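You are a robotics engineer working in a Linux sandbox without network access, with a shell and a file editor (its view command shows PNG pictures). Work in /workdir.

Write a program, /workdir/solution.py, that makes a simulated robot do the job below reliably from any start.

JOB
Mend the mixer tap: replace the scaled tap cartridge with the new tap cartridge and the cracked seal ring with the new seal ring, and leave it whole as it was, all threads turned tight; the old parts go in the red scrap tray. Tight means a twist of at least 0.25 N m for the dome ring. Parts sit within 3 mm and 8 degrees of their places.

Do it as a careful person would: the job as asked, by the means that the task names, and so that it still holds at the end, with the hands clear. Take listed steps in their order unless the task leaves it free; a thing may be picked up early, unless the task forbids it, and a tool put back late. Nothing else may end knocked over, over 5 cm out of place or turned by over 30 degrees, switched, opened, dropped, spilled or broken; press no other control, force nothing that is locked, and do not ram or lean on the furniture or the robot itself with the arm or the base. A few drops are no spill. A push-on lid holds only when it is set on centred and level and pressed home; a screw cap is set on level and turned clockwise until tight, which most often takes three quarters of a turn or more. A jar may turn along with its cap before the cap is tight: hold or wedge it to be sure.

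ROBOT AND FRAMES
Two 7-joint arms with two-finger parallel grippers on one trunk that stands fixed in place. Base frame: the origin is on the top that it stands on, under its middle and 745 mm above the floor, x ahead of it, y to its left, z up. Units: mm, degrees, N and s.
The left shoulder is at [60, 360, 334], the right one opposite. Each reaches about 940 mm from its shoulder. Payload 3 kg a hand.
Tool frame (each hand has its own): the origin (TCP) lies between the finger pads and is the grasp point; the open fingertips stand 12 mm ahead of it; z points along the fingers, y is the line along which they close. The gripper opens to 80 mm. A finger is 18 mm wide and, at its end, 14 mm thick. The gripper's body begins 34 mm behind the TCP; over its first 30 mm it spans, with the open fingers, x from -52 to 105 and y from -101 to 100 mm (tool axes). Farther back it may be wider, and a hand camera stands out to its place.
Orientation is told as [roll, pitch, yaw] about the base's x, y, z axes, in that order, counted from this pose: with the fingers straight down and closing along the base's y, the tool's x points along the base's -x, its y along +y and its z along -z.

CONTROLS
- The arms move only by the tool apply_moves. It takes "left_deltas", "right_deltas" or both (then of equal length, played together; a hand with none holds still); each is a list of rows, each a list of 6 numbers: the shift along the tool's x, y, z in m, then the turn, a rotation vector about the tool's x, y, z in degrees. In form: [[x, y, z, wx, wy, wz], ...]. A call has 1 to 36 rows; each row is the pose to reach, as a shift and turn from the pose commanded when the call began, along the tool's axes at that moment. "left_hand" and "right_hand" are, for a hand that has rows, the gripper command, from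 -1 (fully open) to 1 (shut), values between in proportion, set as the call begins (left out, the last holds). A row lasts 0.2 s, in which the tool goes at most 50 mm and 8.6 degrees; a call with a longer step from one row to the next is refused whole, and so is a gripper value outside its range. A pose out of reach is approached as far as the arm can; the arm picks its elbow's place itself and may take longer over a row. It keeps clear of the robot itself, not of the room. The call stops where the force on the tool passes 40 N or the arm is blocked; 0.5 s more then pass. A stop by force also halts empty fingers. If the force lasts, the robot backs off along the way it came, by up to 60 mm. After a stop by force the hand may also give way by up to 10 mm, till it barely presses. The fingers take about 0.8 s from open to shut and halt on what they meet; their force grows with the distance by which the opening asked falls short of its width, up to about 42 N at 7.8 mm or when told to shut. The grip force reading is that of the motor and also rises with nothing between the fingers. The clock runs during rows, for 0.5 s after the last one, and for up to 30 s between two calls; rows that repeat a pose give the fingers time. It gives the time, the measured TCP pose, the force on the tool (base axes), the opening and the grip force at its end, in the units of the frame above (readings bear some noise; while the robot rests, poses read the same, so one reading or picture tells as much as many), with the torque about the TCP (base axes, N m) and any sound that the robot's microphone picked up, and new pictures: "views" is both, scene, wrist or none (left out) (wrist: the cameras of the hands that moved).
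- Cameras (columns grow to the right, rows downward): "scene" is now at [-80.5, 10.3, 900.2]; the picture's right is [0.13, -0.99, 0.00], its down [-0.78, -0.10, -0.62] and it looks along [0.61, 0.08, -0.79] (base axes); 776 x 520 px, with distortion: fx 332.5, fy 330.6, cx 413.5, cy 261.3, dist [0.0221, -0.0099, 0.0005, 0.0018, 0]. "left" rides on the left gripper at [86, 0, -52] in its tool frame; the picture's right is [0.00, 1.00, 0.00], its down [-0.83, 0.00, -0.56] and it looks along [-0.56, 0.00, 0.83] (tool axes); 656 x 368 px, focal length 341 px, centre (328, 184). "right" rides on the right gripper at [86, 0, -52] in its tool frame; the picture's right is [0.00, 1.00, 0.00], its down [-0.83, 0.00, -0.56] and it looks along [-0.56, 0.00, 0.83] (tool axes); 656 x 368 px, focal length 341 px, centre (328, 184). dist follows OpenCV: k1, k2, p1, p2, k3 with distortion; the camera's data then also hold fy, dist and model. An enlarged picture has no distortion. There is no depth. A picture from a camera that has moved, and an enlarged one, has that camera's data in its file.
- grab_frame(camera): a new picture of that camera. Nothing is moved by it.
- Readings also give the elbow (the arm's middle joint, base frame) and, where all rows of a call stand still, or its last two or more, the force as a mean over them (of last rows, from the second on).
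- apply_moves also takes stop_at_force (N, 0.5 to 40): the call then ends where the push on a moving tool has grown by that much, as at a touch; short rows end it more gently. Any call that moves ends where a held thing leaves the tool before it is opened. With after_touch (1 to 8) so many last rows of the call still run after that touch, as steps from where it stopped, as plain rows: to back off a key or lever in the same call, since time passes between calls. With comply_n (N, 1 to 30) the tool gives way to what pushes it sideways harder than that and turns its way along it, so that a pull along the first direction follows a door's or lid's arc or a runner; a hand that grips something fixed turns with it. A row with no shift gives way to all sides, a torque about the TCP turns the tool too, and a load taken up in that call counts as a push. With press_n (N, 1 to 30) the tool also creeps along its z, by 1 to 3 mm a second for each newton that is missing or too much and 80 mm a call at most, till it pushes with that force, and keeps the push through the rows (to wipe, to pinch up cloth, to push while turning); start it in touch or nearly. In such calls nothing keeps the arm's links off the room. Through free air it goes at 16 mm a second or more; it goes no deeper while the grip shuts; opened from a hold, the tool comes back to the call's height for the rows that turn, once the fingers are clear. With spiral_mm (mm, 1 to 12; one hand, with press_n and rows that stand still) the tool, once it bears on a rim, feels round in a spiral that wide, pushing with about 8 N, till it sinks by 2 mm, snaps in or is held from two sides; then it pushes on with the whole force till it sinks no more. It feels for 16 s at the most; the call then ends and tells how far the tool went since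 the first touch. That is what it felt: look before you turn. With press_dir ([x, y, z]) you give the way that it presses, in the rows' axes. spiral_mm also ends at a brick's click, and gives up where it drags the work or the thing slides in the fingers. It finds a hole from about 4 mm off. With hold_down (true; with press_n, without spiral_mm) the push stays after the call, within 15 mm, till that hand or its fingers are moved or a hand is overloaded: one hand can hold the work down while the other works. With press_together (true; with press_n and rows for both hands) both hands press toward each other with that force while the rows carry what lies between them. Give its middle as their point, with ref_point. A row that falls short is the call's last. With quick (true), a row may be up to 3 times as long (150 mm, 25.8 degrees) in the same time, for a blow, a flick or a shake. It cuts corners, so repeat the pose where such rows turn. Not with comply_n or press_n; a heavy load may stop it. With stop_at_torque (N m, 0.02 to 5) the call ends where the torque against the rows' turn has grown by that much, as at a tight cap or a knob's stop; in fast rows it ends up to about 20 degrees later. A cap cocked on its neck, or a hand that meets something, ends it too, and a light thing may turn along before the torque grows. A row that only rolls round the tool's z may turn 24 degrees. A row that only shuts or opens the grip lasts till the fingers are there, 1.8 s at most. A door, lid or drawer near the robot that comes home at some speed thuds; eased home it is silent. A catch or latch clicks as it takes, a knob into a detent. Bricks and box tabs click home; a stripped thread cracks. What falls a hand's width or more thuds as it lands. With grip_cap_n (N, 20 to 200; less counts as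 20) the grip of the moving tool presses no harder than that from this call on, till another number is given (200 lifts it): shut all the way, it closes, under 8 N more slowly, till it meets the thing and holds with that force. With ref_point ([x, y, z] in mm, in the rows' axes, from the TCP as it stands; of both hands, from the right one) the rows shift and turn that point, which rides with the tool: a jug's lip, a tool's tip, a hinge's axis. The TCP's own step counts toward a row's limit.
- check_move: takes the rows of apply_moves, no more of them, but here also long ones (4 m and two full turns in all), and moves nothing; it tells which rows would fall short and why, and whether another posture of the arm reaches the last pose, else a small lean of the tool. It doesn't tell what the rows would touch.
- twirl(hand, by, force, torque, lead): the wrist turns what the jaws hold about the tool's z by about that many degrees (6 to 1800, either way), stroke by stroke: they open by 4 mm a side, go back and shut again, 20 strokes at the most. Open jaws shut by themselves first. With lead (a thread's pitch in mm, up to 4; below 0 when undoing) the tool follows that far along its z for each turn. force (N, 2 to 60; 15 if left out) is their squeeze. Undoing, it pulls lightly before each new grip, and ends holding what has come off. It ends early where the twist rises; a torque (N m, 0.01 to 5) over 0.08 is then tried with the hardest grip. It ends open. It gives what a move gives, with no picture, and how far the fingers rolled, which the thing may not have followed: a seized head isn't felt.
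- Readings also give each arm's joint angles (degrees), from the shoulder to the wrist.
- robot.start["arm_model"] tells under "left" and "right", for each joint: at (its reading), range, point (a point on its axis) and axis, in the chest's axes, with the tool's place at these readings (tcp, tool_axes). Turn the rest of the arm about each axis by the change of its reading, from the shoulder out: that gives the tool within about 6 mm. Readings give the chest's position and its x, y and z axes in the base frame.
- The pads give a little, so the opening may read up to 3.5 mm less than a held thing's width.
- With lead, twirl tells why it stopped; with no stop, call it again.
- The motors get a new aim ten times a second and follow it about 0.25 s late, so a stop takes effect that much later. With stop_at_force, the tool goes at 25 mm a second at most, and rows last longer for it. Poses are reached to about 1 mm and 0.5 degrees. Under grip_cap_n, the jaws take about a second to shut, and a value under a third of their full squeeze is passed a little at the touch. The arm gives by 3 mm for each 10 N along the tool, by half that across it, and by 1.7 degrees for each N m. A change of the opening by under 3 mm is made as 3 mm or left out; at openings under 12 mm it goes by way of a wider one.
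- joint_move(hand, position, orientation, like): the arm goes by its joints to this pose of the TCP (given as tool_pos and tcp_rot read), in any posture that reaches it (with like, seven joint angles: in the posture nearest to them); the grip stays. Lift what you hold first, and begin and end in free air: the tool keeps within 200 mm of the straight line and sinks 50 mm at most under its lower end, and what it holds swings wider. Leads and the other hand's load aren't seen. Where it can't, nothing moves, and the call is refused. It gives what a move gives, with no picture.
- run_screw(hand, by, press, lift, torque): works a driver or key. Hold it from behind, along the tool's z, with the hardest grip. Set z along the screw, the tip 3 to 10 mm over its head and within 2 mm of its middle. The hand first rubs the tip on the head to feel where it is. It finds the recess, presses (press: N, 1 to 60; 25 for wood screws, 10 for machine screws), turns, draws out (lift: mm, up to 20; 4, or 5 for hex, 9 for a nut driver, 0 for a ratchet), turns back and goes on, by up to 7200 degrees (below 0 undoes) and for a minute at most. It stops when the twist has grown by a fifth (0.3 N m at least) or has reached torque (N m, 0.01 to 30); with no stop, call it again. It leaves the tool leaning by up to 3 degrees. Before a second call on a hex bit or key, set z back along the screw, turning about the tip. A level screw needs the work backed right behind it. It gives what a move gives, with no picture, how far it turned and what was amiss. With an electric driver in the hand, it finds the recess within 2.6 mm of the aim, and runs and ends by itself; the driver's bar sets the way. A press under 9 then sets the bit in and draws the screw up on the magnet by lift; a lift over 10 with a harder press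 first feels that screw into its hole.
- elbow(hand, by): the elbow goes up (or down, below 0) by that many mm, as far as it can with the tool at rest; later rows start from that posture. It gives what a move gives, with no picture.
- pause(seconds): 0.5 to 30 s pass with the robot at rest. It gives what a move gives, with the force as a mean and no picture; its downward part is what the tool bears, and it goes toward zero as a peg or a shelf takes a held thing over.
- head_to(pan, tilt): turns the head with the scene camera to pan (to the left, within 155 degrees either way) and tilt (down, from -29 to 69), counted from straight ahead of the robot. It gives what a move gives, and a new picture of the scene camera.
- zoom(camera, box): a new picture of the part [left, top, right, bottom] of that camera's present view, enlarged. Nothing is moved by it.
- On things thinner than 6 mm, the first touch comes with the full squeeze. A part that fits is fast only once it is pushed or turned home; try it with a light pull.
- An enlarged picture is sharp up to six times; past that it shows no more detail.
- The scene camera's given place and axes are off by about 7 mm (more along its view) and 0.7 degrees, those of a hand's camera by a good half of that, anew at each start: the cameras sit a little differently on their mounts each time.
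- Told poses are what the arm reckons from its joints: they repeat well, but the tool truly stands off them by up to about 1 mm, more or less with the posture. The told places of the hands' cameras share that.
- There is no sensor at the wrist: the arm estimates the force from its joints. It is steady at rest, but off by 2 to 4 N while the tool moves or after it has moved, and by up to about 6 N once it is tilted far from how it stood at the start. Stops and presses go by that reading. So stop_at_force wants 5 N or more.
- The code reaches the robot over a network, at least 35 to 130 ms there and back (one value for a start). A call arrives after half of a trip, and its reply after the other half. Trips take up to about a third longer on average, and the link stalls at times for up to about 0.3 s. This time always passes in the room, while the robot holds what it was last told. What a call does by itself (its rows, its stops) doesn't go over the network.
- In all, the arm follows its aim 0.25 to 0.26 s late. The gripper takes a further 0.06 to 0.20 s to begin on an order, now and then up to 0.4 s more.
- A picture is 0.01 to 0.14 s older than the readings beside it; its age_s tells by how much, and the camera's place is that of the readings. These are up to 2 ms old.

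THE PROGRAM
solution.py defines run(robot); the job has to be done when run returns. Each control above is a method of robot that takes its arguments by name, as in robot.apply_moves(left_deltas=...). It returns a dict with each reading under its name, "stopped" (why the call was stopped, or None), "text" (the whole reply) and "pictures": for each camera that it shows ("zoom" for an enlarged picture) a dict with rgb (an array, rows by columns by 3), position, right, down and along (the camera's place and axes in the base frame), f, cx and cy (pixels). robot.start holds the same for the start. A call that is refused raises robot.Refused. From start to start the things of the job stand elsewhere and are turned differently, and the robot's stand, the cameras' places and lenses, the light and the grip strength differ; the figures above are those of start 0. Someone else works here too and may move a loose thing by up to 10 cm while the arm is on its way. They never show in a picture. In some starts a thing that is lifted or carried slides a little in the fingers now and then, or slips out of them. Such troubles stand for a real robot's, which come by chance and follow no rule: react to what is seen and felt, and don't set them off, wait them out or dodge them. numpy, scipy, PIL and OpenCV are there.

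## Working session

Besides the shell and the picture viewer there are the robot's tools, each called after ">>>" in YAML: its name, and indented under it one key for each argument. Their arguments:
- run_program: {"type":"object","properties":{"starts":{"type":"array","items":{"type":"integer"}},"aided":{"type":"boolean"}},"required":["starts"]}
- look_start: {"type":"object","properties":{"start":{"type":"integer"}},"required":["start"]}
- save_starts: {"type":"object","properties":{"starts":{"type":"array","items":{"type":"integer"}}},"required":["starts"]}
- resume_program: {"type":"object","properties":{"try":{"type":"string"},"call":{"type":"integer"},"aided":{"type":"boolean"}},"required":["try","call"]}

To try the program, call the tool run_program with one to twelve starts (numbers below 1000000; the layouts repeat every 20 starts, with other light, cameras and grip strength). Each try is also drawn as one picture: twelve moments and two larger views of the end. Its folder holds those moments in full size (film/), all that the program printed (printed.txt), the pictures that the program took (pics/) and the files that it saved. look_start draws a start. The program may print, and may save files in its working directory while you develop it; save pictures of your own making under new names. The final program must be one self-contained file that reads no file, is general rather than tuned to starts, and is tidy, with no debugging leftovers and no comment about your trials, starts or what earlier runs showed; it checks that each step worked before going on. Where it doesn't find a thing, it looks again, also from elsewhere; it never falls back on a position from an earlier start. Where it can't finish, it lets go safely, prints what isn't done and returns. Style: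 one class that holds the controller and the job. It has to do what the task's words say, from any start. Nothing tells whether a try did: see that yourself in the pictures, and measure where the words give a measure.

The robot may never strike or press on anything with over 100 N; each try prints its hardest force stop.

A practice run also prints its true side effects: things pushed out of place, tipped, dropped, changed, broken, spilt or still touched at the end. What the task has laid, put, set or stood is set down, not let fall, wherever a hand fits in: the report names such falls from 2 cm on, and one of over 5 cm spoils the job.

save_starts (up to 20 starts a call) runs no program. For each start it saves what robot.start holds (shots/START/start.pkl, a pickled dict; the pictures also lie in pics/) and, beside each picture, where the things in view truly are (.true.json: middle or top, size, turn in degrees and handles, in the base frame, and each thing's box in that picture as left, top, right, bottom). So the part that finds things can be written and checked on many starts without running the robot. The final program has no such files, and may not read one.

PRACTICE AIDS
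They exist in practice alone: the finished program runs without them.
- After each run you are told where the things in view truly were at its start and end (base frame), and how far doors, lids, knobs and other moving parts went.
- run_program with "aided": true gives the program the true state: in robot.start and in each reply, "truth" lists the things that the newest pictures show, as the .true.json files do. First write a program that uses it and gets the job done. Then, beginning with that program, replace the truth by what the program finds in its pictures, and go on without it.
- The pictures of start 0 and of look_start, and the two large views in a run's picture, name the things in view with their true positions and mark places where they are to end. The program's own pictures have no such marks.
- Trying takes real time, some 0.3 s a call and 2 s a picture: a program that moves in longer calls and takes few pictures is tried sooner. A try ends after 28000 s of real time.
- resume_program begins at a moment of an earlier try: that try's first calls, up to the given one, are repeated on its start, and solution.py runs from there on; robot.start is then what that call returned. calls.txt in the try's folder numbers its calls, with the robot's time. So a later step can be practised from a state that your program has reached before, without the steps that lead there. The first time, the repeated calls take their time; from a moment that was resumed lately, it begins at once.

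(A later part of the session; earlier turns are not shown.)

```bash
cd /workdir && cat src/a_geometry.py src/b_vision.py
```

```text
"""Mends a mixer tap: its cartridge and seal ring are replaced and the old ones go in the scrap tray.

Things are found by fitting their shapes to the edges in the cameras' pictures. The next step always follows
from where the parts were last seen, so a part that slips or is moved is looked for and taken up again.
Units are mm, degrees and N; poses are 4 x 4 matrices in the base frame.
"""
from functools import lru_cache
from itertools import product
from types import SimpleNamespace

import cv2
import numpy as np
from scipy.ndimage import map_coordinates, maximum_filter
from scipy.spatial import ConvexHull
from scipy.spatial.transform import Rotation

UP = np.array([0.0, 0.0, 1.0])


# ---------------------------------------------------------------- frames

def turn(axis, degrees):
    return Rotation.from_euler(axis, degrees, degrees=True).as_matrix()


def frame(position=(0, 0, 0), yaw=0.0, lean=np.eye(3)):
    """A 4 x 4 pose: leant first, then turned about the vertical."""
    pose = np.eye(4)
    pose[:3, :3], pose[:3, 3] = turn("z", yaw) @ lean, position
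    return pose


def moved(pose, points):
    return np.asarray(points, float) @ pose[:3, :3].T + pose[:3, 3]


def nudged(pose, step):
    """The pose shifted by step[:3] and turned about its origin by the rotation vector step[3:]."""
    out = pose.copy()
    out[:3, :3] = Rotation.from_rotvec(step[3:], degrees=True).as_matrix() @ pose[:3, :3]
    out[:3, 3] += step[:3]
    return out


def bearing(vector):
    return float(np.degrees(np.arctan2(vector[1], vector[0])))


def wrapped(degrees):
    return (degrees + 180.0) % 360.0 - 180.0


def at_height(point, z):
    return np.array([point[0], point[1], z], float)


def raised(pose, rise):
    return frame(rise * UP) @ pose


def tilt(pose):
    """The angle between a pose's z and the vertical."""
    return float(np.degrees(np.arccos(np.clip(pose[2, 2], -1, 1))))


def alike(one, other):
    """Tells whether two poses differ by no more than a finger's width or a slight turn."""
    return np.abs(one - other)[:3].max(0) @ [40, 0, 40, 1] <= 14


def apart(a, b):
    """The level distance between two points."""
    return float(np.hypot(a[0] - b[0], a[1] - b[1]))


# ---------------------------------------------------------------- shapes

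def solid(corners, tone=None, spacing=2.5):
    """A convex solid: its faces, and points along its edges with the two faces that meet there.

    Its tone is the mix of red, green and blue in which it outshines what lies around it.
    A solid without a tone is not looked for; it only hides things and stands in the way.
    """
    corners = np.asarray(corners, float)
    hull = ConvexHull(corners)
    normals, rows = hull.equations[:, :3], []
    for face, (ends, others) in enumerate(zip(hull.simplices, hull.neighbors)):
        for k, other in enumerate(others):
            if other > face and normals[face] @ normals[other] < 0.99999:
                start, span = corners[ends[k - 1]], corners[ends[k - 2]] - corners[ends[k - 1]]
                length = np.linalg.norm(span)
                count = max(1, round(length / spacing))
                rows += [[start + span * (i + 0.5) / count, span / length, normals[face], normals[other]]
                         for i in range(count)]
    points, tangents, first, second = np.array(rows).transpose(1, 0, 2)
    return SimpleNamespace(planes=np.unique(hull.equations.round(6), axis=0), corners=corners, tone=tone,
                           points=points, tangents=tangents, first=first, second=second, hollow=False)


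def box(xs, ys, zs, tone=None, spacing=2.5):
    return solid([(x, y, z) for x in xs for y in ys for z in zs], tone, spacing)


def lathe(profile, tone=None, centre=(0, 0), sides=40):
    """A round solid from (radius, height) pairs."""
    angles = np.arange(sides) * 2 * np.pi / sides
    return solid([(centre[0] + r * np.cos(a), centre[1] + r * np.sin(a), z)
                  for r, z in profile for a in angles], tone)


def bore(radius, depth, tone):
    """A round hole right through a thing."""
    shape = lathe([(radius, 0), (radius, depth)], tone)
    shape.hollow = True
    return shape


def slab(half_x, half_y, radius, z):
    """The corners of a level rectangle with rounded corners."""
    return [(sx * (half_x - radius + radius * np.cos(a)), sy * (half_y - radius + radius * np.sin(a)), z)
            for sx in (-1, 1) for sy in (-1, 1) for a in np.linspace(0, np.pi / 2, 5)]


def bar(half_width, thickness, root, tip, tone):
    """A bar along y; root and tip give y and the height of its top."""
    return solid([(x, y, z - depth) for x in (-half_width, half_width) for y, z in (root, tip)
                  for depth in (0, thickness)], tone)


def corners_of(solids):
    return np.concatenate([shape.corners for shape in solids])


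def middle_of(solids):
    """The middle of a thing's main solid."""
    return solids[0].corners.mean(0)


def placed(solids, pose):
    """The solids as they stand in the room: sample points, their faces and their bounds."""
    for shape in solids:
        points = moved(pose, np.vstack([shape.points, shape.corners, shape.corners.mean(0)]))
        yield SimpleNamespace(points=points, planes=shape.planes @ np.linalg.inv(pose),
                              low=points.min(0), high=points.max(0))


def gap(one, other):
    """How far two placed solids are apart at least; below zero where they overlap."""
    bounds = max((one.low - other.high).max(), (other.low - one.high).max())
    if bounds > 40:
        return bounds
    return min((a.points @ b.planes[:, :3].T + b.planes[:, 3]).max(1).min() for a, b in ((one, other), (other, one)))


# ---------------------------------------------------------------- seeing

def project(view, points):
    local = (points - view.pose[:3, 3]) @ view.pose[:3, :3]
    return view.centre + view.f * local[..., :2] / np.maximum(local[..., 2:], 1.0)


def make_view(picture, mount=None):
    """A picture with its camera's pose, put right by the camera's measured mounting error."""
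    told = np.eye(4)
    told[:3] = np.column_stack([picture[key] for key in ("right", "down", "along", "position")])
    rgb = picture["rgb"].astype(np.float32)
    return SimpleNamespace(rgb=cv2.GaussianBlur(rgb / rgb.mean(), (0, 0), 0.8), told=told,
                           pose=told if mount is None else told @ mount, f=picture["f"],
                           centre=np.array([picture["cx"], picture["cy"]]) - 0.5, leeway=1.0, screens=[], maps={})


def hidden(points, eye, solids, pose):
    """Tells which of the points these solids hide from the eye."""
    back = np.linalg.inv(pose)
    points, eye = moved(back, points), moved(back, eye)
    result = np.zeros(len(points), bool)
    for shape in solids:
        near = points @ shape.planes[:, :3].T + shape.planes[:, 3] + 0.3
        far = shape.planes[:, :3] @ eye + shape.planes[:, 3] + 0.3
        share = near / np.where(near == far, 1e-9, near - far)
        enters = np.where(near > 0, np.where(far > 0, 2.0, share), 0.0).max(axis=1)
        leaves = np.where((near <= 0) & (far > 0), share, 1.0).min(axis=1)
        result |= enters < leaves
    return result


def outline(solids, pose, view, clip=True):
    """The edges that the view should show: points in the thing's frame, outward normals, tones."""
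    eye = moved(np.linalg.inv(pose), view.pose[:3, 3])
    found = []
    for shape in solids:
        if shape.tone is None:
            continue
        rays = eye - shape.points
        first, second = (shape.first * rays).sum(1) > 0, (shape.second * rays).sum(1) > 0
        sharp = (shape.first * shape.second).sum(1) < 0.6
        keep = (first == second) & sharp if shape.hollow else first != second
        if not any(shape.tone):
            keep |= first & second & sharp
        outward = np.cross(shape.tangents, rays)
        outward *= np.where((outward * (shape.points - shape.corners.mean(0))).sum(1) < 0, -1, 1)[:, None]
        found.append(np.stack([shape.points, shape.tangents, outward / np.linalg.norm(outward, axis=1)[:, None],
                               np.broadcast_to(shape.tone, rays.shape)], 1)[keep])
    points, tangents, outward, tones = np.concatenate(found).transpose(1, 0, 2)
    world = moved(pose, points)
    pixels = project(view, world)
    along = project(view, moved(pose, points + 0.1 * tangents)) - pixels
    normals = along[:, ::-1] * [1, -1] / (np.linalg.norm(along, axis=1)[:, None] + 1e-9)
    normals *= np.sign(((project(view, moved(pose, points + 0.1 * outward)) - pixels) * normals).sum(1))[:, None]
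    keep = ((pixels > 2) & (pixels < np.array(view.rgb.shape[1::-1]) - 3)).all(1) | (not clip)
    for screen, place in [([] if solids[-1].hollow else solids, pose)] + view.screens:
        keep[keep] = ~hidden(world[keep], view.pose[:3, 3], screen, place)
    return points[keep], normals[keep], tones[keep]


def edge_offsets(view, pixels, normals, tones, reach):
    """How far along each normal the picture's edge lies, and how clear that edge is (0 to 1)."""
    steps = np.arange(-reach - 1, reach + 1.01, 0.5)
    spots = pixels[:, None] + steps[:, None] * normals[:, None]
    colours = np.stack([map_coordinates(view.rgb[..., c], [spots[..., 1], spots[..., 0]], order=1, mode="nearest")
                        for c in range(3)], -1)
    fall = colours[:, :-2] - colours[:, 2:]
    strength = np.where(tones.any(1)[:, None], (fall * tones[:, None]).sum(-1), 0.4 * np.linalg.norm(fall, axis=-1))
    before, here, after = strength[:, :-2], strength[:, 1:-1], strength[:, 2:]
    clear = np.where((here >= before) & (here > after) & (here > 0), here ** 2 / (here ** 2 + 0.025 ** 2), 0)
    best = (clear * np.sqrt(np.abs(here)) * np.exp(-(steps[2:-2] / reach) ** 2)).argmax(1)
    pick = np.arange(len(pixels)), best
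    bend = np.minimum(before[pick] - 2 * here[pick] + after[pick], -1e-9)
    return steps[2:-2][best] + np.clip(0.25 * (before[pick] - after[pick]) / bend, -0.25, 0.25), clear[pick]


def fit(solids, pose, views, slack, reaches=(8, 5, 3, 2, 2), mount_slack=None):
    """Draws a thing's pose onto its edges in the views.

    slack tells how far each of the six pose values is likely to be off. With mount_slack,
    the mounting error that the views' camera has in all of them is fitted too.
    """
    slack = np.r_[slack, np.zeros(6) if mount_slack is None else mount_slack]
    free, values, start = np.flatnonzero(slack), np.zeros(12), [view.pose for view in views]

    def seen(values, outlines):
        placed = nudged(pose, values[:6])
        for view, camera in zip(views, start):
            view.pose = camera @ nudged(np.eye(4), values[6:])
        return [project(view, moved(placed, lines[0])) for view, lines in zip(views, outlines)]

    for reach in reaches:
        outlines = [outline(solids, nudged(pose, values[:6]), view) for view in views]
        normals = np.concatenate([lines[1] for lines in outlines])
        if len(normals) < 12:
            return pose
        pixels = seen(values, outlines)
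        offsets, clear = np.concatenate([edge_offsets(view, spots, *lines[1:], reach) for view, spots, lines
                                         in zip(views, pixels, outlines) if len(spots)], axis=1)
        pull = np.column_stack([((np.concatenate(seen(values + 0.01 * np.eye(12)[k], outlines))
                                  - np.concatenate(pixels)) * normals).sum(1) / 0.01 for k in free])
        step, stiffness = np.zeros(len(free)), 4.0 / slack[free] ** 2
        for spread in np.geomspace(reach, 0.2 * reach, 6):
            weights = clear / (1 + ((offsets - pull @ step) / spread) ** 2) ** 2
            step = np.linalg.solve(pull.T * weights @ pull + np.diag(stiffness),
                                   pull.T * weights @ offsets - stiffness * values[free])
        values[free] += step
        seen(values, outlines)
    return nudged(pose, values[:6])


def edges_found(solids, pose, views):
    """For each point of the expected outlines: how clearly (0 to 1) an edge lies right there."""
    found = [np.zeros(0)]
    for view in views:
        points, normals, tones = outline(solids, pose, view)
        if len(points):
            offsets, clear = edge_offsets(view, project(view, moved(pose, points)), normals, tones, 2 * view.leeway)
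            found.append(clear * (np.abs(offsets) < view.leeway))
    return np.concatenate(found)


def likeness(solids, pose, views):
    """The share of the expected outlines that the views show."""
    found = edges_found(solids, pose, views)
    return found.sum() / (len(found) + 10)


def tint(solids, pose, views, tone):
    """How much the colour just inside the outline of a thing's main solid leans toward a tone."""
    colours = []
    for view in views:
        points, normals, _ = outline(solids[:1], pose, view)
        columns, rows = (project(view, moved(pose, points)) - 1.5 * normals).round().astype(int).T
        colours += list(view.rgb[rows, columns] + 0.01)
    return np.median(np.dot(colours, tone) / np.sum(colours, axis=1)) if colours else 0.0


def edge_map(view, tone):
    """For 16 directions and each pixel: how clear an edge of this tone lies close by."""
    if tone not in view.maps:
        slopes = [cv2.Sobel(view.rgb, -1, dx, 1 - dx) / -8 for dx in (1, 0)]
        layers = []
        for angle in np.arange(16) * np.pi / 8:
            fall, skew = (slopes[0] * np.float32(np.cos(a)) + slopes[1] * np.float32(np.sin(a))
                          for a in (angle, angle + np.pi / 2))
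            fall, skew = (x @ np.float32(tone) if any(tone) else 0.4 * np.linalg.norm(x, axis=-1) for x in (fall, skew))
            strength = np.maximum(fall - np.abs(skew), 0) ** 2
            layers.append(np.pad(cv2.dilate(strength / (strength + 0.025 ** 2), np.ones((5, 5))), 1))
        view.maps[tone] = np.array(layers, np.float16)
    return view.maps[tone]


def on_level(view, pixels, z):
    """Where the rays through these pixels meet the level z."""
    rays = np.dstack([(pixels - view.centre) / view.f, np.ones(pixels.shape[:2])]) @ view.pose[:3, :3].T
    return view.pose[:3, 3] + rays * (z - view.pose[2, 3]) / np.minimum(rays[..., 2:], -1e-3)


def search(solids, rests, view, allowed, count=6):
    """Slides a thing over the picture in each of its resting poses; gives the likeliest poses.

    allowed tells, for an array of places of the thing's middle, which of them to try.
    """
    height, width = view.rgb.shape[:2]
    grid = np.dstack(np.meshgrid(np.arange(2, width, 4.0), np.arange(2, height, 4.0)))
    tiles = [np.s_[row:row + 32, column:column + 32]
             for row in range(0, len(grid), 32) for column in range(0, len(grid[0]), 32)]
    bare = SimpleNamespace(**{**vars(view), "screens": []})
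    found = []
    for rest in rests:
        middle = moved(rest, middle_of(solids))
        places = on_level(view, grid, middle[2])
        tried = allowed(places)
        for tile in tiles:
            shifts = places[tile][tried[tile]] - middle
            if not len(shifts):
                continue
            points, normals, tones = outline(solids, frame(shifts.mean(0)) @ rest, bare, clip=False)
            some = np.linspace(0, len(points) - 1, 70).astype(int)
            pixels = project(view, moved(rest, points[some])[:, None] + shifts).round().astype(int) + 1
            columns, rows = pixels[..., 0].clip(0, width + 1), pixels[..., 1].clip(0, height + 1)
            layers = np.round(np.arctan2(normals[some, 1], normals[some, 0]) * 8 / np.pi).astype(int) % 16
            scores = np.mean([edge_map(view, tuple(tone))[layer, row, column] for tone, layer, row, column
                              in zip(tones[some], layers, rows, columns)], axis=0, dtype=np.float32)
            found += [(scores[k], frame(shifts[k]) @ rest) for k in np.argsort(-scores)[:count]]
    best = []
    for _, pose in sorted(found, key=lambda pair: -pair[0]):
        if len(best) < count and not any(alike(pose, other) for other in best):
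            best.append(pose)
    return best
```

```bash
cd /workdir && cat src/c_shapes.py
```

```text
# ---------------------------------------------------------------- the things of the job
# Each is given in its own frame. The tap and its board share one: the origin lies on the table
# under the tap's axis, x runs along the board and the spout points along -y.

ANY, SHINY, WHITE, DARK = (0, 0, 0), (0.3, 0.3, 0.3), (0.5, 0.2, -0.1), (-0.1, -0.7, 0.6)
RED, GREEN, BLUE = (0.6, -0.4, -0.2), (-0.6, 0.7, -0.3), (-0.5, -0.2, 0.6)
SAGE, WOOD, BRASS, NOT_GREEN = (-0.9, 0.6, 0.1), (0.5, 0.1, -0.6), (0.4, 0.3, -0.7), (0.6, -0.7, 0.3)
INK = (-0.3, -0.3, -0.3)
BOARD_TOP, TRAY_FLOOR, CARTRIDGE_SHOULDER = 12.0, 4.0, 32.2


def panel(corners, proud, tone, spacing):
    """A patch on the leaflet's sloping sheet; its corners are given along the sheet and up from its lower edge."""
    sheet = frame((0, -94, 2), 0, turn("x", 60.8))
    return solid(moved(sheet, [(x, up, z) for x, up in corners for z in (proud - 0.5, proud)]), tone, spacing)


BOARD = [box((-259.8, 259.8), (-139.8, 110), (11.9, 12), SAGE, 6)] + [
    box(np.multiply(xs, sx), np.multiply(ys, sy), (18.1, 18.6), WOOD, 2) for sx in (-1, 1) for sy in (-1, 1)
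    for xs, ys in (((55.6, 62.7), (27.5, 52.7)), ((37.5, 56.5), (45.6, 52.7)))]
BOARD_BULK = [box((-260, 260), (-140, 110), (0, BOARD_TOP), None, 10),
              lathe([(16.3, 12), (16.3, 20)], centre=(205, 50))] + [
    box((37.5 * sx, 62.7 * sx), (27.5 * sy, 52.7 * sy), (12, 18)) for sx in (-1, 1) for sy in (-1, 1)]
TABLE = [box((-900, 900), (-900, 900), (-20, 0), None, 500)]
TAP = [box((-54.9, 54.9), (-44.9, 44.9), (12, 26.9), DARK), lathe([(27.15, 32), (27.15, 32.5)], SHINY),
       lathe([(23.5, 26.9), (23.5, 85)]), lathe([(21, 85), (21, 96)], BRASS),
       bar(11, 13.5, (-20, 67), (-93.4, 73), ANY), lathe([(9, 48), (9, 62)], centre=(0, -84), sides=12)]
LEVER = [lathe([(22.8, 0), (22.8, 16), (20.1, 22)], ANY), bar(8.1, 6.2, (-19, 20.4), (-84.8, 30.7), ANY),
         lathe([(2.15, 24.2), (2.15, 24.7)], RED, (-4.04, -4.07), 16),
         lathe([(2.15, 24.2), (2.15, 24.7)], BLUE, (4.04, -4.07), 16)]
DOME = [lathe([(24.85, 0), (24.85, 16), (23.85, 19), (19.6, 22), (14.6, 24)], ANY),
        lathe([(12.75, 24), (12.75, 24.1)], ANY), lathe([(21.3, -0.1), (21.3, 0)], ANY)]
TRAY = [solid(slab(70.1, 50.1, 11.9, 24) + slab(70.1, 50.1, 11.9, 21) + slab(66.9, 48.5, 11.9, 0), RED, 4)]
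TRAY_BULK = [box((-70, 70), (-50, 50), (0, TRAY_FLOOR))] + [
    box(xs, ys, (0, 24)) for sign in (-1, 1)
    for xs, ys in (((-70, 70), (45 * sign, 50 * sign)), ((65 * sign, 70 * sign), (-50, 50)))]
LEAFLET = [panel([(x, up) for x in (-210, 210) for up in (0, 301)], 0, ANY, 12),
           panel([(x, up) for x in (85, 165) for up in (51, 116)], 0.6, INK, 3),
           panel([(-80, 37), (-4, 15), (25, 52), (25, 62), (-9, 75), (-45, 86), (-58, 80)], 0.6, INK, 3)]
LEAFLET_BULK = [solid([(x, y, z) for x in (-210, 210) for y, z in ((-96, 0), (53, 265), (96, 265), (96, 0))], None, 8)]


def cartridge_shape(body, neck, stem):
    return [lathe([(17.2, 0), (17.2, 32.2)], body), lathe([(12.05, 32.2), (12.05, 49), (11.05, 50)], neck),
            box((-3.95, 3.95), (-3.95, 3.95), (50, 67.6), stem, 1.5),
            box((-2.45, 2.45), (-20.15, -17), (23.1, 31.9), neck, 1)]


def seal_shape(ring, hole):
    return [lathe([(18.4, 0), (18.95, 0.6), (18.95, 5.1), (18.4, 5.7)], ring), bore(12.85, 5.7, hole)]


def resting(solids, yaws, about_x, about_y=0):
    """The poses in which a thing may rest on the level 0: leant about y, then about x, and turned by these yaws."""
    lean = turn("yx", (about_y, about_x))
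    lowest = (solids[0].corners @ lean.T)[:, 2].min()
    return [frame(-lowest * UP, yaw, lean) for yaw in yaws]


def leant_all_round(rise, lean):
    return [frame(rise * UP, yaw, turn("x", lean)) @ frame(yaw=-yaw) for yaw in range(0, 360, 60)]


def tipped(thing, pose):
    """Poses near a level one in which a thing, either way up, leans on an edge."""
    middle = frame(middle_of(thing.looks))
    centre = frame((pose @ middle)[:3, 3])
    poses = [pose] + [pose @ middle @ frame(lean=turn("y", 180)) @ np.linalg.inv(middle)] * bool(thing.under_grips)
    return [centre @ place @ np.linalg.inv(centre) @ level for level in poses for place in leant_all_round(5, 24)]


def make_thing(name, looks, bulk=None, leans=(), hue=(ANY, -1, 1), **facts):
    """leans lists the ways in which the thing may rest: the yaws that are worth trying, and how it leans.

    hue is a tone with the least and the most tint of it that the thing shows.
    """
    rests = [pose for lean in leans for pose in resting(looks, *lean)]
    facts = {"righting_grip": None, "under_grips": [], "wall_grips": [], **facts}
    return SimpleNamespace(name=name, looks=looks, bulk=bulk or looks, rests=rests, hue=hue, pose=None, score=0.0,
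                           lost=False, hemmed_in=0, tried=[], **facts)


def grip_way(pose, width, cost=0.0, spare=13.0, give=3.5):
    """A way to hold a thing: the tool's pose in its frame, the opening to come with, the widths when it is held."""
    return SimpleNamespace(pose=pose, opening=width + spare, widths=(width - give, width + 3), cost=cost)


def grips(heights, width, headings, pitch=0.0, **options):
    """Ways to hold a thing at these heights on its axis, the best first: from its top, or pitched away from there."""
    return [grip_way(tool_pose(0, 0, height, heading, 0, pitch), width, 150.0 * rank, **options)
            for rank, height in enumerate(heights) for heading in headings]


def wall_grips(headings):
    """Ways to hold a seal ring by its wall with the fingertips, or with their corners where the tool has to lean."""
    return [grip_way(frame(yaw=heading) @ tool_pose(0, 14.1, 2.5, 0, roll, pitch) @ frame((7 * np.sign(pitch), 0, -12)),
                     7.7, 30.0 * abs(roll) + 20.0 * abs(pitch), spare=6.6)
            for heading, roll, pitch in product(headings, (0, -15, 15), (0, -20, 20, -40, 40))]


def from_above(way, pose):
    """A grip from the side of x, turned about the axis of a thing that lies in this pose till it comes from above."""
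    return SimpleNamespace(**{**vars(way), "pose": frame(yaw=bearing(pose[2, :2])) @ way.pose})


def flanks(solids, axes, xs, zs):
    """How far solids reach along y and along -y of some axes, on a grid of x and z."""
    found = np.full((2, len(xs), len(zs)), -99.0)
    for shape in solids:
        nx, ny, nz, offset = (shape.planes @ axes).T
        reach = -(xs[:, None, None] * nx + zs[:, None] * nz + offset) / np.maximum(np.abs(ny), 1e-6)
        ends = np.array([reach[..., ny >= 0].min(-1), reach[..., ny < 0].min(-1)])
        found = np.where(ends.sum(0) > 0, np.maximum(found, ends), found)
    return found


def pinches(solids, pose):
    """Makeshift ways to hold a thing as it lies: wherever the middles of the pads would be the first to meet it."""
    corners, middle = moved(pose, corners_of(solids)), moved(pose, middle_of(solids))
    for heading, roll, pitch in product(range(0, 360, 10), (0, -12, 12), (0, -18, 18, -36, 36)):
        tool = tool_pose(*middle, heading, roll, pitch)
        axes, (x, _, z) = np.linalg.inv(pose) @ tool, moved(np.linalg.inv(tool), corners).T
        xs, zs = np.arange(x.min() - 4, x.max() + 4, 2), z.min() + np.arange(-7, 42, 2)
        sides = flanks(solids, axes, xs, zs)
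        core = maximum_filter(sides, (1, 7, 7), origin=(0, 0, -1))
        slope = (np.maximum.accumulate(maximum_filter(sides, (1, 11, 13)), axis=2) - core).max(0)
        widths = core.sum(0)
        for i, j in np.argwhere(((slope < 1.9) & (widths > 7) & (widths < 69))[::2, :-6]) * [2, 1]:
            shift = frame((xs[i], (core[0, i, j] - core[1, i, j]) / 2, zs[j]))
            cost = 200 * slope[i, j] + 8 * np.linalg.norm(shift[:3, 3]) + 12 * abs(roll) + 6 * abs(pitch)
            if (tool @ shift)[2, 3] > corners[:, 2].min() + 11:
                yield grip_way(axes @ shift, widths[i, j], cost, spare=10.0, give=0.6 * widths[i, j])


# ---------------------------------------------------------------- the arms

DOWN, ALL_SIDES = np.diag([-1.0, 1.0, -1.0]), (-135, -45, 45, 135)
SHOULDERS = {"left": np.array([60.0, 360.0, 334.0]), "right": np.array([60.0, -360.0, 334.0])}
UPPER_ARM, FOREARM, WRIST_OFFSET, WRIST_BACK = 327.0, 393.0, 88.0, 207.0
PALM = [box((-32, 32), (-102, 102), (-100, -34), None, 8), box((-54, 0), (-18, 18), (-100, -34), None, 8),
        box((30, 108), (-25, 25), (-80, -34), None, 8), lathe([(60, -270), (60, -100)], sides=8)]
SLEEVE = [lathe([(70, -60), (70, FOREARM)], sides=8)]


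@lru_cache(maxsize=None)
def finger_shape(opening):
    return [box((-10, 10), (side * opening / 2, side * (opening / 2 + thickness)), zs, None, 4)
            for side in (-1, 1) for thickness, zs in ((15, (-10, 10)), (27, (-34, -10)))]


def tool_pose(x, y, z, heading, roll=0.0, pitch=0.0):
    """Heading 0 has the fingers closing along y and the camera toward -x; pitch raises the camera."""
    return frame((x, y, z), heading, Rotation.from_rotvec([roll, pitch, 0], degrees=True).as_matrix() @ DOWN)


def other_hand(hand):
    return "left" if hand == "right" else "right"


def middle_heading(hand, point):
    """The heading that has the wrist in the middle of its range."""
    return bearing(point - SHOULDERS[hand]) + (45 if hand == "right" else -45)


def posture(hand, pose):
    """The six values of tool_pose, with the heading counted as the wrist has to turn."""
    attitude, middle = pose[:3, :3] @ DOWN, middle_heading(hand, pose[:3, 3])
    heading = middle + wrapped(2 * bearing(Rotation.from_matrix(attitude).as_quat()[:1:-1]) - middle)
    lean = Rotation.from_matrix(turn("z", -heading) @ attitude).as_rotvec(degrees=True)
    return np.r_[pose[:3, 3], heading, lean[:2]]


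def between(hand, start, goal, step):
    """Tool poses from start to goal, no further apart than step and than the wrist may turn in a row."""
    here, there = posture(hand, start), posture(hand, goal)
    count = int(max(np.linalg.norm((there - here)[:3]) / step, np.linalg.norm((there - here)[3:]) / 7.5)) + 1
    return [tool_pose(*values) for values in np.linspace(here, there, count + 1)[1:]]


def meeting_pose(hand):
    """Where a hand points at the other one, to hand something over."""
    point = np.array([480.0, 0.0, 370.0])
    swing = frame(point, 0, turn("x", 90 if hand == "right" else -90))
    return swing @ tool_pose(0, 0, 0, middle_heading(hand, point))


def row_to(start, goal):
    step = np.linalg.inv(start) @ goal
    return np.r_[step[:3, 3] / 1000, Rotation.from_matrix(step[:3, :3]).as_rotvec(degrees=True)].tolist()


def after_row(start, row, share=1.0):
    return start @ nudged(np.eye(4), share * np.multiply(row, [1000, 1000, 1000, 1, 1, 1]))


def wrist_place(hand, tool):
    behind = moved(tool, -WRIST_BACK * UP)
    toward = SHOULDERS[hand] + 250 * UP - behind
    toward -= tool[:3, 2] * (toward @ tool[:3, 2])
    return behind + WRIST_OFFSET * toward / np.linalg.norm(toward)


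def in_range(hand, tool):
    """Tells whether the arm can stretch or fold and its wrist can turn that far."""
    values, wrist = posture(hand, tool), wrist_place(hand, tool)
    return (abs(values[3] - middle_heading(hand, values[:3])) < 150 and apart(wrist, SHOULDERS[hand]) > 240
            and np.linalg.norm(wrist - SHOULDERS[hand]) < UPPER_ARM + FOREARM)


def forearm_pose(hand, tool):
    """Where the forearm lies, from the wrist along its z to the elbow, with the elbow up."""
    wrist = wrist_place(hand, tool)
    line = SHOULDERS[hand] - wrist
    span = np.linalg.norm(line)
    bend = np.arccos(np.clip((FOREARM ** 2 + span ** 2 - UPPER_ARM ** 2) / (2 * FOREARM * span), -1, 1))
    return frame(wrist, bearing(line), turn("y", np.degrees(np.arccos(line[2] / span) - bend)))
```

>>> run_program:
  starts: [96,97,98,99,100,101,102,103,104,105,106,107]
  aided: false

```text
start 96: the program ran to its end; ended at 562 s after 342 calls; force stops 0; side effects: none; picture: runs/081_start96/film.png
truly, at the start (base frame, mm): tap cartridge middle [434.0, 101.0, 46.0], turned -142.0 degrees; seal ring middle [612.0, 202.0, 23.0], turned 45.0 degrees; dome ring middle [502.0, 21.0, 98.0], turned 45.0 degrees; tap lever middle [525.0, -2.0, 131.0], turned 45.0 degrees; red scrap tray top [674.0, 90.0, 16.0], turned 45.0 degrees; scrap tray middle [674.0, 90.0, 25.0], turned 45.0 degrees; mixer tap leaflet middle [287.0, 156.0, 133.0], turned 43.0 degrees; tap body middle [521.0, 2.0, 54.0], turned 45.0 degrees; mixer tap board middle [513.0, 11.0, 11.0], turned 45.0 degrees; blue pyjama top middle [421.0, 582.0, 39.0], its own corners (two of the hem, then the upper outer ends) [[609.0, 566.0, 2.0], [404.0, 769.0, 2.0], [387.0, 647.0, 47.0], [481.0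, 546.0, 47.0]], the middle of its top edge [491.0, 654.0, 47.0], 43% lying open
truly, at the end (base frame, mm): tap cartridge middle [503.0, 21.0, 98.0], turned 45.0 degrees; seal ring middle [502.0, 22.0, 99.0], turned 30.0 degrees; dome ring middle [502.0, 22.0, 98.0], turned 165.0 degrees; tap lever middle [525.0, -1.0, 131.0], turned 44.0 degrees; scaled tap cartridge middle [647.0, 62.0, 50.0], turned 45.0 degrees; cracked seal ring middle [702.0, 119.0, 19.0], turned 135.0 degrees; red scrap tray top [674.0, 90.0, 16.0], turned 45.0 degrees; blue pyjama top middle [421.0, 582.0, 39.0], its own corners (two of the hem, then the upper outer ends) [[609.0, 566.0, 2.0], [404.0, 769.0, 2.0], [387.0, 647.0, 47.0], [481.0, 546.0, 47.0]], the middle of its top edge [491.0, 654.0, 47.0], 43% lying open
The tap is mended.

start 97: the program ran to its end; ended at 513 s after 319 calls; force stops 0; side effects: none; picture: runs/081_start97/film.png
truly, at the start (base frame, mm): tap cartridge middle [429.0, 159.0, 46.0], turned -75.0 degrees; seal ring middle [541.0, 202.0, 23.0], turned 45.0 degrees; dome ring middle [431.0, 21.0, 98.0], turned 45.0 degrees; tap lever middle [454.0, -2.0, 131.0], turned 45.0 degrees; red scrap tray top [561.0, 68.0, 16.0], turned -48.0 degrees; scrap tray middle [561.0, 68.0, 25.0], turned -48.0 degrees; mixer tap leaflet middle [258.0, 199.0, 133.0], turned 41.0 degrees; tap body middle [450.0, 2.0, 54.0], turned 45.0 degrees; mixer tap board middle [442.0, 11.0, 11.0], turned 45.0 degrees
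truly, at the end (base frame, mm): tap cartridge middle [431.0, 20.0, 98.0], turned 45.0 degrees; seal ring middle [430.0, 21.0, 99.0], turned 45.0 degrees; dome ring middle [431.0, 21.0, 98.0], turned 168.0 degrees; tap lever middle [453.0, -2.0, 131.0], turned 44.0 degrees; scaled tap cartridge middle [536.0, 95.0, 50.0], turned 42.0 degrees; cracked seal ring middle [587.0, 38.0, 19.0], turned 12.0 degrees; red scrap tray top [561.0, 68.0, 16.0], turned -48.0 degrees; blue pyjama top middle [350.0, 582.0, 39.0], its own corners (two of the hem, then the upper outer ends) [[538.0, 566.0, 2.0], [334.0, 769.0, 2.0], [316.0, 647.0, 47.0], [410.0, 546.0, 47.0]], the middle of its top edge [420.0, 654.0, 47.0], 43% lying open
The tap is mended.

start 98: the program ran to its end; ended at 527 s after 339 calls; force stops 0; side effects: none; picture: runs/081_start98/film.png
truly, at the start (base frame, mm): tap cartridge middle [431.0, 140.0, 46.0], turned 79.0 degrees; seal ring middle [541.0, 202.0, 23.0], turned 45.0 degrees; dome ring middle [431.0, 21.0, 98.0], turned 45.0 degrees; tap lever middle [454.0, -2.0, 131.0], turned 45.0 degrees; red scrap tray top [580.0, 65.0, 16.0], turned 151.0 degrees; mixer tap leaflet middle [231.0, 189.0, 133.0], turned 48.0 degrees; scrap tray middle [580.0, 65.0, 25.0], turned 151.0 degrees; tap body middle [450.0, 2.0, 54.0], turned 45.0 degrees; mixer tap board middle [442.0, 11.0, 11.0], turned 45.0 degrees; blue pyjama top middle [350.0, 582.0, 39.0], its own corners (two of the hem, then the upper outer ends) [[538.0, 566.0, 2.0], [334.0, 769.0, 2.0], [316.0, 647.0, 47.0], [410.0, 546.0, 47.0]], the middle of its top edge [420.0, 654.0, 47.0], 43% lying open
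truly, at the end (base frame, mm): tap cartridge middle [434.0, 20.0, 98.0], turned 46.0 degrees; seal ring middle [433.0, 20.0, 99.0], turned 45.0 degrees; dome ring middle [432.0, 21.0, 98.0], turned 176.0 degrees; tap lever middle [455.0, -2.0, 131.0], turned 46.0 degrees; scaled tap cartridge middle [548.0, 83.0, 50.0], turned 45.0 degrees; cracked seal ring middle [615.0, 45.0, 19.0], turned 30.0 degrees; red scrap tray top [580.0, 65.0, 16.0], turned 151.0 degrees; blue pyjama top middle [350.0, 582.0, 39.0], its own corners (two of the hem, then the upper outer ends) [[538.0, 566.0, 2.0], [334.0, 769.0, 2.0], [316.0, 647.0, 47.0], [410.0, 546.0, 47.0]], the middle of its top edge [420.0, 654.0, 47.0], 43% lying open
The tap is mended.

start 99: the program ran to its end; ended at 536 s after 323 calls; force stops 0; side effects: none; picture: runs/081_start99/film.png
truly, at the start (base frame, mm): tap cartridge middle [502.0, 156.0, 46.0], turned 30.0 degrees; seal ring middle [541.0, 202.0, 23.0], turned 45.0 degrees; dome ring middle [431.0, 21.0, 98.0], turned 45.0 degrees; tap lever middle [454.0, -2.0, 131.0], turned 45.0 degrees; red scrap tray top [603.0, 90.0, 16.0], turned 45.0 degrees; scrap tray middle [603.0, 90.0, 25.0], turned 45.0 degrees; mixer tap leaflet middle [252.0, 175.0, 133.0], turned 42.0 degrees; tap body middle [450.0, 2.0, 54.0], turned 45.0 degrees; blue pyjama top middle [350.0, 582.0, 39.0], its own corners (two of the hem, then the upper outer ends) [[538.0, 566.0, 2.0], [334.0, 769.0, 2.0], [316.0, 647.0, 47.0], [410.0, 546.0, 47.0]], the middle of its top edge [420.0, 654.0, 47.0], 43% lying open; mixer tap board middle [442.0, 11.0, 11.0], turned 45.0 degrees
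truly, at the end (base frame, mm): tap cartridge middle [433.0, 21.0, 98.0], turned 44.0 degrees; seal ring middle [433.0, 22.0, 99.0], turned 30.0 degrees; dome ring middle [432.0, 21.0, 98.0], turned 149.0 degrees; tap lever middle [454.0, -3.0, 131.0], turned 42.0 degrees; scaled tap cartridge middle [579.0, 61.0, 50.0], turned 45.0 degrees; cracked seal ring middle [632.0, 117.0, 19.0], turned 149.0 degrees; red scrap tray top [604.0, 90.0, 16.0], turned 45.0 degrees; blue pyjama top middle [350.0, 582.0, 39.0], its own corners (two of the hem, then the upper outer ends) [[538.0, 566.0, 2.0], [334.0, 769.0, 2.0], [316.0, 647.0, 47.0], [410.0, 546.0, 47.0]], the middle of its top edge [420.0, 654.0, 47.0], 43% lying open
The tap is mended.

start 100: the program ran to its end; ended at 649 s after 391 calls; force stops 0; side effects: none; picture: runs/081_start100/film.png
truly, at the start (base frame, mm): tap cartridge middle [479.0, 140.0, 46.0], turned -72.0 degrees; seal ring middle [612.0, 202.0, 23.0], turned 45.0 degrees; dome ring middle [502.0, 21.0, 98.0], turned 45.0 degrees; tap lever middle [525.0, -2.0, 131.0], turned 45.0 degrees; red scrap tray top [674.0, 90.0, 16.0], turned 45.0 degrees; mixer tap leaflet middle [270.0, 176.0, 133.0], turned 44.0 degrees; tap body middle [521.0, 2.0, 54.0], turned 45.0 degrees; mixer tap board middle [513.0, 11.0, 11.0], turned 45.0 degrees; scrap tray middle [674.0, 90.0, 25.0], turned 45.0 degrees; blue pyjama top middle [421.0, 582.0, 39.0], its own corners (two of the hem, then the upper outer ends) [[609.0, 566.0, 2.0], [404.0, 769.0, 2.0], [387.0, 647.0, 47.0], [481.0, 546.0, 47.0]], the middle of its top edge [491.0, 654.0, 47.0], 43% lying open
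truly, at the end (base frame, mm): tap cartridge middle [503.0, 21.0, 98.0], turned 45.0 degrees; seal ring middle [502.0, 22.0, 99.0], turned 30.0 degrees; dome ring middle [502.0, 21.0, 98.0], turned 167.0 degrees; tap lever middle [525.0, -2.0, 131.0], turned 44.0 degrees; scaled tap cartridge middle [648.0, 60.0, 50.0], turned 45.0 degrees; cracked seal ring middle [702.0, 118.0, 19.0], turned 165.0 degrees; red scrap tray top [674.0, 90.0, 16.0], turned 45.0 degrees; blue pyjama top middle [421.0, 582.0, 39.0], its own corners (two of the hem, then the upper outer ends) [[609.0, 566.0, 2.0], [404.0, 769.0, 2.0], [387.0, 647.0, 47.0], [481.0, 546.0, 47.0]], the middle of its top edge [491.0, 654.0, 47.0], 43% lying open
Trouble in fitting the lever: the lever slipped out of the fingers
The tap is mended.

start 101: the program ran to its end; ended at 586 s after 352 calls; force stops 0; side effects: none; picture: runs/081_start101/film.png
truly, at the start (base frame, mm): tap cartridge middle [568.0, 112.0, 46.0], turned -11.0 degrees; seal ring middle [612.0, 202.0, 23.0], turned 45.0 degrees; dome ring middle [502.0, 21.0, 98.0], turned 45.0 degrees; tap lever middle [525.0, -2.0, 131.0], turned 45.0 degrees; red scrap tray top [674.0, 90.0, 16.0], turned 45.0 degrees; blue pyjama top middle [421.0, 582.0, 39.0], its own corners (two of the hem, then the upper outer ends) [[609.0, 566.0, 2.0], [404.0, 769.0, 2.0], [387.0, 647.0, 47.0], [481.0, 546.0, 47.0]], the middle of its top edge [491.0, 654.0, 47.0], 43% lying open; scrap tray middle [674.0, 90.0, 25.0], turned 45.0 degrees; tap body middle [521.0, 2.0, 54.0], turned 45.0 degrees; mixer tap board middle [513.0, 11.0, 11.0], turned 45.0 degrees; mixer tap leaflet middle [263.0, 151.0, 133.0], turned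 54.0 degrees
truly, at the end (base frame, mm): tap cartridge middle [503.0, 20.0, 98.0], turned 45.0 degrees; seal ring middle [501.0, 21.0, 99.0], turned 41.0 degrees; dome ring middle [501.0, 21.0, 98.0], turned 175.0 degrees; tap lever middle [525.0, -1.0, 131.0], turned 46.0 degrees; scaled tap cartridge middle [648.0, 61.0, 50.0], turned 45.0 degrees; cracked seal ring middle [702.0, 118.0, 19.0], turned 151.0 degrees; red scrap tray top [674.0, 90.0, 16.0], turned 45.0 degrees; blue pyjama top middle [421.0, 582.0, 39.0], its own corners (two of the hem, then the upper outer ends) [[609.0, 566.0, 2.0], [404.0, 769.0, 2.0], [387.0, 647.0, 47.0], [481.0, 546.0, 47.0]], the middle of its top edge [491.0, 654.0, 47.0], 43% lying open
The tap is mended.

start 102: the program ran to its end; ended at 536 s after 321 calls; force stops 1, the hardest at 40 N; side effects: none; picture: runs/081_start102/film.png
truly, at the start (base frame, mm): tap cartridge middle [508.0, 147.0, 46.0], turned 19.0 degrees; seal ring middle [541.0, 202.0, 23.0], turned 45.0 degrees; dome ring middle [431.0, 21.0, 98.0], turned 45.0 degrees; tap lever middle [454.0, -2.0, 131.0], turned 45.0 degrees; red scrap tray top [603.0, 90.0, 16.0], turned 45.0 degrees; tap body middle [450.0, 2.0, 54.0], turned 45.0 degrees; mixer tap board middle [442.0, 11.0, 11.0], turned 45.0 degrees; scrap tray middle [603.0, 90.0, 25.0], turned 45.0 degrees; mixer tap leaflet middle [248.0, 187.0, 133.0], turned 43.0 degrees
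truly, at the end (base frame, mm): tap cartridge middle [432.0, 20.0, 98.0], turned 45.0 degrees; seal ring middle [431.0, 21.0, 99.0], turned 18.0 degrees; dome ring middle [431.0, 21.0, 98.0], turned 157.0 degrees; tap lever middle [453.0, -2.0, 131.0], turned 43.0 degrees; scaled tap cartridge middle [578.0, 61.0, 50.0], turned 45.0 degrees; cracked seal ring middle [631.0, 117.0, 19.0], turned 136.0 degrees; red scrap tray top [603.0, 90.0, 16.0], turned 45.0 degrees; blue pyjama top middle [350.0, 582.0, 39.0], its own corners (two of the hem, then the upper outer ends) [[538.0, 566.0, 2.0], [334.0, 769.0, 2.0], [316.0, 647.0, 47.0], [410.0, 546.0, 47.0]], the middle of its top edge [420.0, 654.0, 47.0], 43% lying open
The tap is mended.

start 103: the program ran to its end; ended at 577 s after 347 calls; force stops 0; side effects: none; picture: runs/081_start103/film.png
truly, at the start (base frame, mm): tap cartridge middle [547.0, 214.0, 46.0], turned -131.0 degrees; seal ring middle [612.0, 202.0, 23.0], turned 45.0 degrees; dome ring middle [502.0, 21.0, 98.0], turned 45.0 degrees; tap lever middle [525.0, -2.0, 131.0], turned 45.0 degrees; red scrap tray top [672.0, 130.0, 16.0], turned -129.0 degrees; tap body middle [521.0, 2.0, 54.0], turned 45.0 degrees; mixer tap board middle [513.0, 11.0, 11.0], turned 45.0 degrees; blue pyjama top middle [421.0, 582.0, 39.0], its own corners (two of the hem, then the upper outer ends) [[609.0, 566.0, 2.0], [404.0, 769.0, 2.0], [387.0, 647.0, 47.0], [481.0, 546.0, 47.0]], the middle of its top edge [491.0, 654.0, 47.0], 43% lying open
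truly, at the end (base frame, mm): tap cartridge middle [502.0, 21.0, 98.0], turned 45.0 degrees; seal ring middle [501.0, 22.0, 99.0], turned 30.0 degrees; dome ring middle [502.0, 22.0, 98.0], turned -171.0 degrees; tap lever middle [525.0, -2.0, 131.0], turned 44.0 degrees; scaled tap cartridge middle [648.0, 99.0, 50.0], turned 36.0 degrees; cracked seal ring middle [696.0, 160.0, 19.0], turned -62.0 degrees; red scrap tray top [672.0, 130.0, 16.0], turned -129.0 degrees; blue pyjama top middle [421.0, 582.0, 39.0], its own corners (two of the hem, then the upper outer ends) [[609.0, 566.0, 2.0], [404.0, 769.0, 2.0], [387.0, 647.0, 47.0], [481.0, 546.0, 47.0]], the middle of its top edge [491.0, 654.0, 47.0], 43% lying open
The tap is mended.

start 104: the program ran to its end; ended at 514 s after 321 calls; force stops 1, the hardest at 40 N; side effects: none; picture: runs/081_start104/film.png
truly, at the start (base frame, mm): tap cartridge middle [484.0, 123.0, 46.0], turned 74.0 degrees; seal ring middle [541.0, 202.0, 23.0], turned 45.0 degrees; dome ring middle [431.0, 21.0, 98.0], turned 45.0 degrees; tap lever middle [454.0, -2.0, 131.0], turned 45.0 degrees; red scrap tray top [603.0, 90.0, 16.0], turned 45.0 degrees; tap body middle [450.0, 2.0, 54.0], turned 45.0 degrees; mixer tap board middle [442.0, 11.0, 11.0], turned 45.0 degrees; scrap tray middle [603.0, 90.0, 25.0], turned 45.0 degrees; mixer tap leaflet middle [237.0, 170.0, 133.0], turned 42.0 degrees
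truly, at the end (base frame, mm): tap cartridge middle [432.0, 21.0, 98.0], turned 45.0 degrees; seal ring middle [431.0, 22.0, 99.0], turned 31.0 degrees; dome ring middle [431.0, 22.0, 98.0], turned 153.0 degrees; tap lever middle [454.0, -2.0, 131.0], turned 45.0 degrees; scaled tap cartridge middle [577.0, 61.0, 50.0], turned 46.0 degrees; cracked seal ring middle [630.0, 118.0, 19.0], turned 151.0 degrees; red scrap tray top [603.0, 90.0, 16.0], turned 45.0 degrees; blue pyjama top middle [350.0, 582.0, 39.0], its own corners (two of the hem, then the upper outer ends) [[538.0, 566.0, 2.0], [334.0, 769.0, 2.0], [316.0, 647.0, 47.0], [410.0, 546.0, 47.0]], the middle of its top edge [420.0, 654.0, 47.0], 43% lying open
The tap is mended.

start 105: the program ran to its end; ended at 611 s after 364 calls; force stops 0; side effects: none; picture: runs/081_start105/film.png
truly, at the start (base frame, mm): tap cartridge middle [454.0, 109.0, 46.0], turned 180.0 degrees; seal ring middle [612.0, 202.0, 23.0], turned 45.0 degrees; dome ring middle [502.0, 21.0, 98.0], turned 45.0 degrees; tap lever middle [525.0, -2.0, 131.0], turned 45.0 degrees; red scrap tray top [674.0, 90.0, 16.0], turned 45.0 degrees; tap body middle [521.0, 2.0, 54.0], turned 45.0 degrees; mixer tap board middle [513.0, 11.0, 11.0], turned 45.0 degrees; blue pyjama top middle [421.0, 582.0, 39.0], its own corners (two of the hem, then the upper outer ends) [[609.0, 566.0, 2.0], [404.0, 769.0, 2.0], [387.0, 647.0, 47.0], [481.0, 546.0, 47.0]], the middle of its top edge [491.0, 654.0, 47.0], 43% lying open; mixer tap leaflet middle [273.0, 152.0, 133.0], turned 43.0 degrees; scrap tray middle [674.0, 90.0, 25.0], turned 45.0 degrees
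truly, at the end (base frame, mm): tap cartridge middle [503.0, 20.0, 98.0], turned 44.0 degrees; seal ring middle [503.0, 20.0, 99.0], turned 28.0 degrees; dome ring middle [502.0, 21.0, 98.0], turned -179.0 degrees; tap lever middle [525.0, -1.0, 131.0], turned 46.0 degrees; scaled tap cartridge middle [648.0, 61.0, 50.0], turned 46.0 degrees; cracked seal ring middle [691.0, 118.0, 19.0], turned 127.0 degrees; red scrap tray top [674.0, 90.0, 16.0], turned 45.0 degrees; blue pyjama top middle [421.0, 582.0, 39.0], its own corners (two of the hem, then the upper outer ends) [[609.0, 566.0, 2.0], [404.0, 769.0, 2.0], [387.0, 647.0, 47.0], [481.0, 546.0, 47.0]], the middle of its top edge [491.0, 654.0, 47.0], 43% lying open
Trouble in taking the dome ring off: the dome ring slipped out of the fingers
The tap is mended.

start 106: the program ran to its end; ended at 589 s after 352 calls; force stops 0; side effects: none; picture: runs/081_start106/film.png
truly, at the start (base frame, mm): tap cartridge middle [382.0, 113.0, 46.0], turned -174.0 degrees; seal ring middle [541.0, 202.0, 23.0], turned 45.0 degrees; dome ring middle [431.0, 21.0, 98.0], turned 45.0 degrees; tap lever middle [454.0, -2.0, 131.0], turned 45.0 degrees; red scrap tray top [603.0, 90.0, 16.0], turned 45.0 degrees; scrap tray middle [603.0, 90.0, 25.0], turned 45.0 degrees; tap body middle [450.0, 2.0, 54.0], turned 45.0 degrees; mixer tap leaflet middle [232.0, 204.0, 133.0], turned 39.0 degrees; mixer tap board middle [442.0, 11.0, 11.0], turned 45.0 degrees
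truly, at the end (base frame, mm): tap cartridge middle [433.0, 20.0, 98.0], turned 46.0 degrees; seal ring middle [432.0, 20.0, 99.0], turned 29.0 degrees; dome ring middle [432.0, 21.0, 98.0], turned 153.0 degrees; tap lever middle [454.0, -3.0, 131.0], turned 44.0 degrees; scaled tap cartridge middle [578.0, 60.0, 50.0], turned 46.0 degrees; cracked seal ring middle [631.0, 116.0, 19.0], turned 135.0 degrees; red scrap tray top [603.0, 90.0, 16.0], turned 45.0 degrees; blue pyjama top middle [350.0, 582.0, 39.0], its own corners (two of the hem, then the upper outer ends) [[538.0, 566.0, 2.0], [334.0, 769.0, 2.0], [316.0, 647.0, 47.0], [410.0, 546.0, 47.0]], the middle of its top edge [420.0, 654.0, 47.0], 43% lying open
Trouble in fitting the lever: the lever slipped out of the fingers
The tap is mended.

start 107: the program ran to its end; ended at 592 s after 361 calls; force stops 0; side effects: none; picture: runs/081_start107/film.png
truly, at the start (base frame, mm): tap cartridge middle [590.0, 318.0, 18.0], turned -42.0 degrees; seal ring middle [541.0, 202.0, 23.0], turned 45.0 degrees; dome ring middle [431.0, 21.0, 98.0], turned 45.0 degrees; tap lever middle [454.0, -2.0, 131.0], turned 45.0 degrees; red scrap tray top [593.0, 69.0, 16.0], turned -134.0 degrees; mixer tap leaflet middle [240.0, 217.0, 133.0], turned 53.0 degrees; tap body middle [450.0, 2.0, 54.0], turned 45.0 degrees; blue pyjama top middle [350.0, 582.0, 39.0], its own corners (two of the hem, then the upper outer ends) [[538.0, 566.0, 2.0], [334.0, 769.0, 2.0], [316.0, 647.0, 47.0], [410.0, 546.0, 47.0]], the middle of its top edge [420.0, 654.0, 47.0], 43% lying open; scrap tray middle [593.0, 69.0, 25.0], turned -134.0 degrees; mixer tap board middle [442.0, 11.0, 11.0], turned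 45.0 degrees
truly, at the end (base frame, mm): tap cartridge middle [433.0, 20.0, 98.0], turned 44.0 degrees; seal ring middle [432.0, 20.0, 99.0], turned 21.0 degrees; dome ring middle [431.0, 21.0, 98.0], turned -117.0 degrees; tap lever middle [454.0, -2.0, 131.0], turned 44.0 degrees; scaled tap cartridge middle [567.0, 41.0, 50.0], turned 46.0 degrees; cracked seal ring middle [620.0, 96.0, 19.0], turned 136.0 degrees; red scrap tray top [593.0, 69.0, 16.0], turned -134.0 degrees; blue pyjama top middle [350.0, 582.0, 39.0], its own corners (two of the hem, then the upper outer ends) [[538.0, 566.0, 2.0], [334.0, 769.0, 2.0], [316.0, 647.0, 47.0], [410.0, 546.0, 47.0]], the middle of its top edge [420.0, 654.0, 47.0], 43% lying open
The tap is mended.
```

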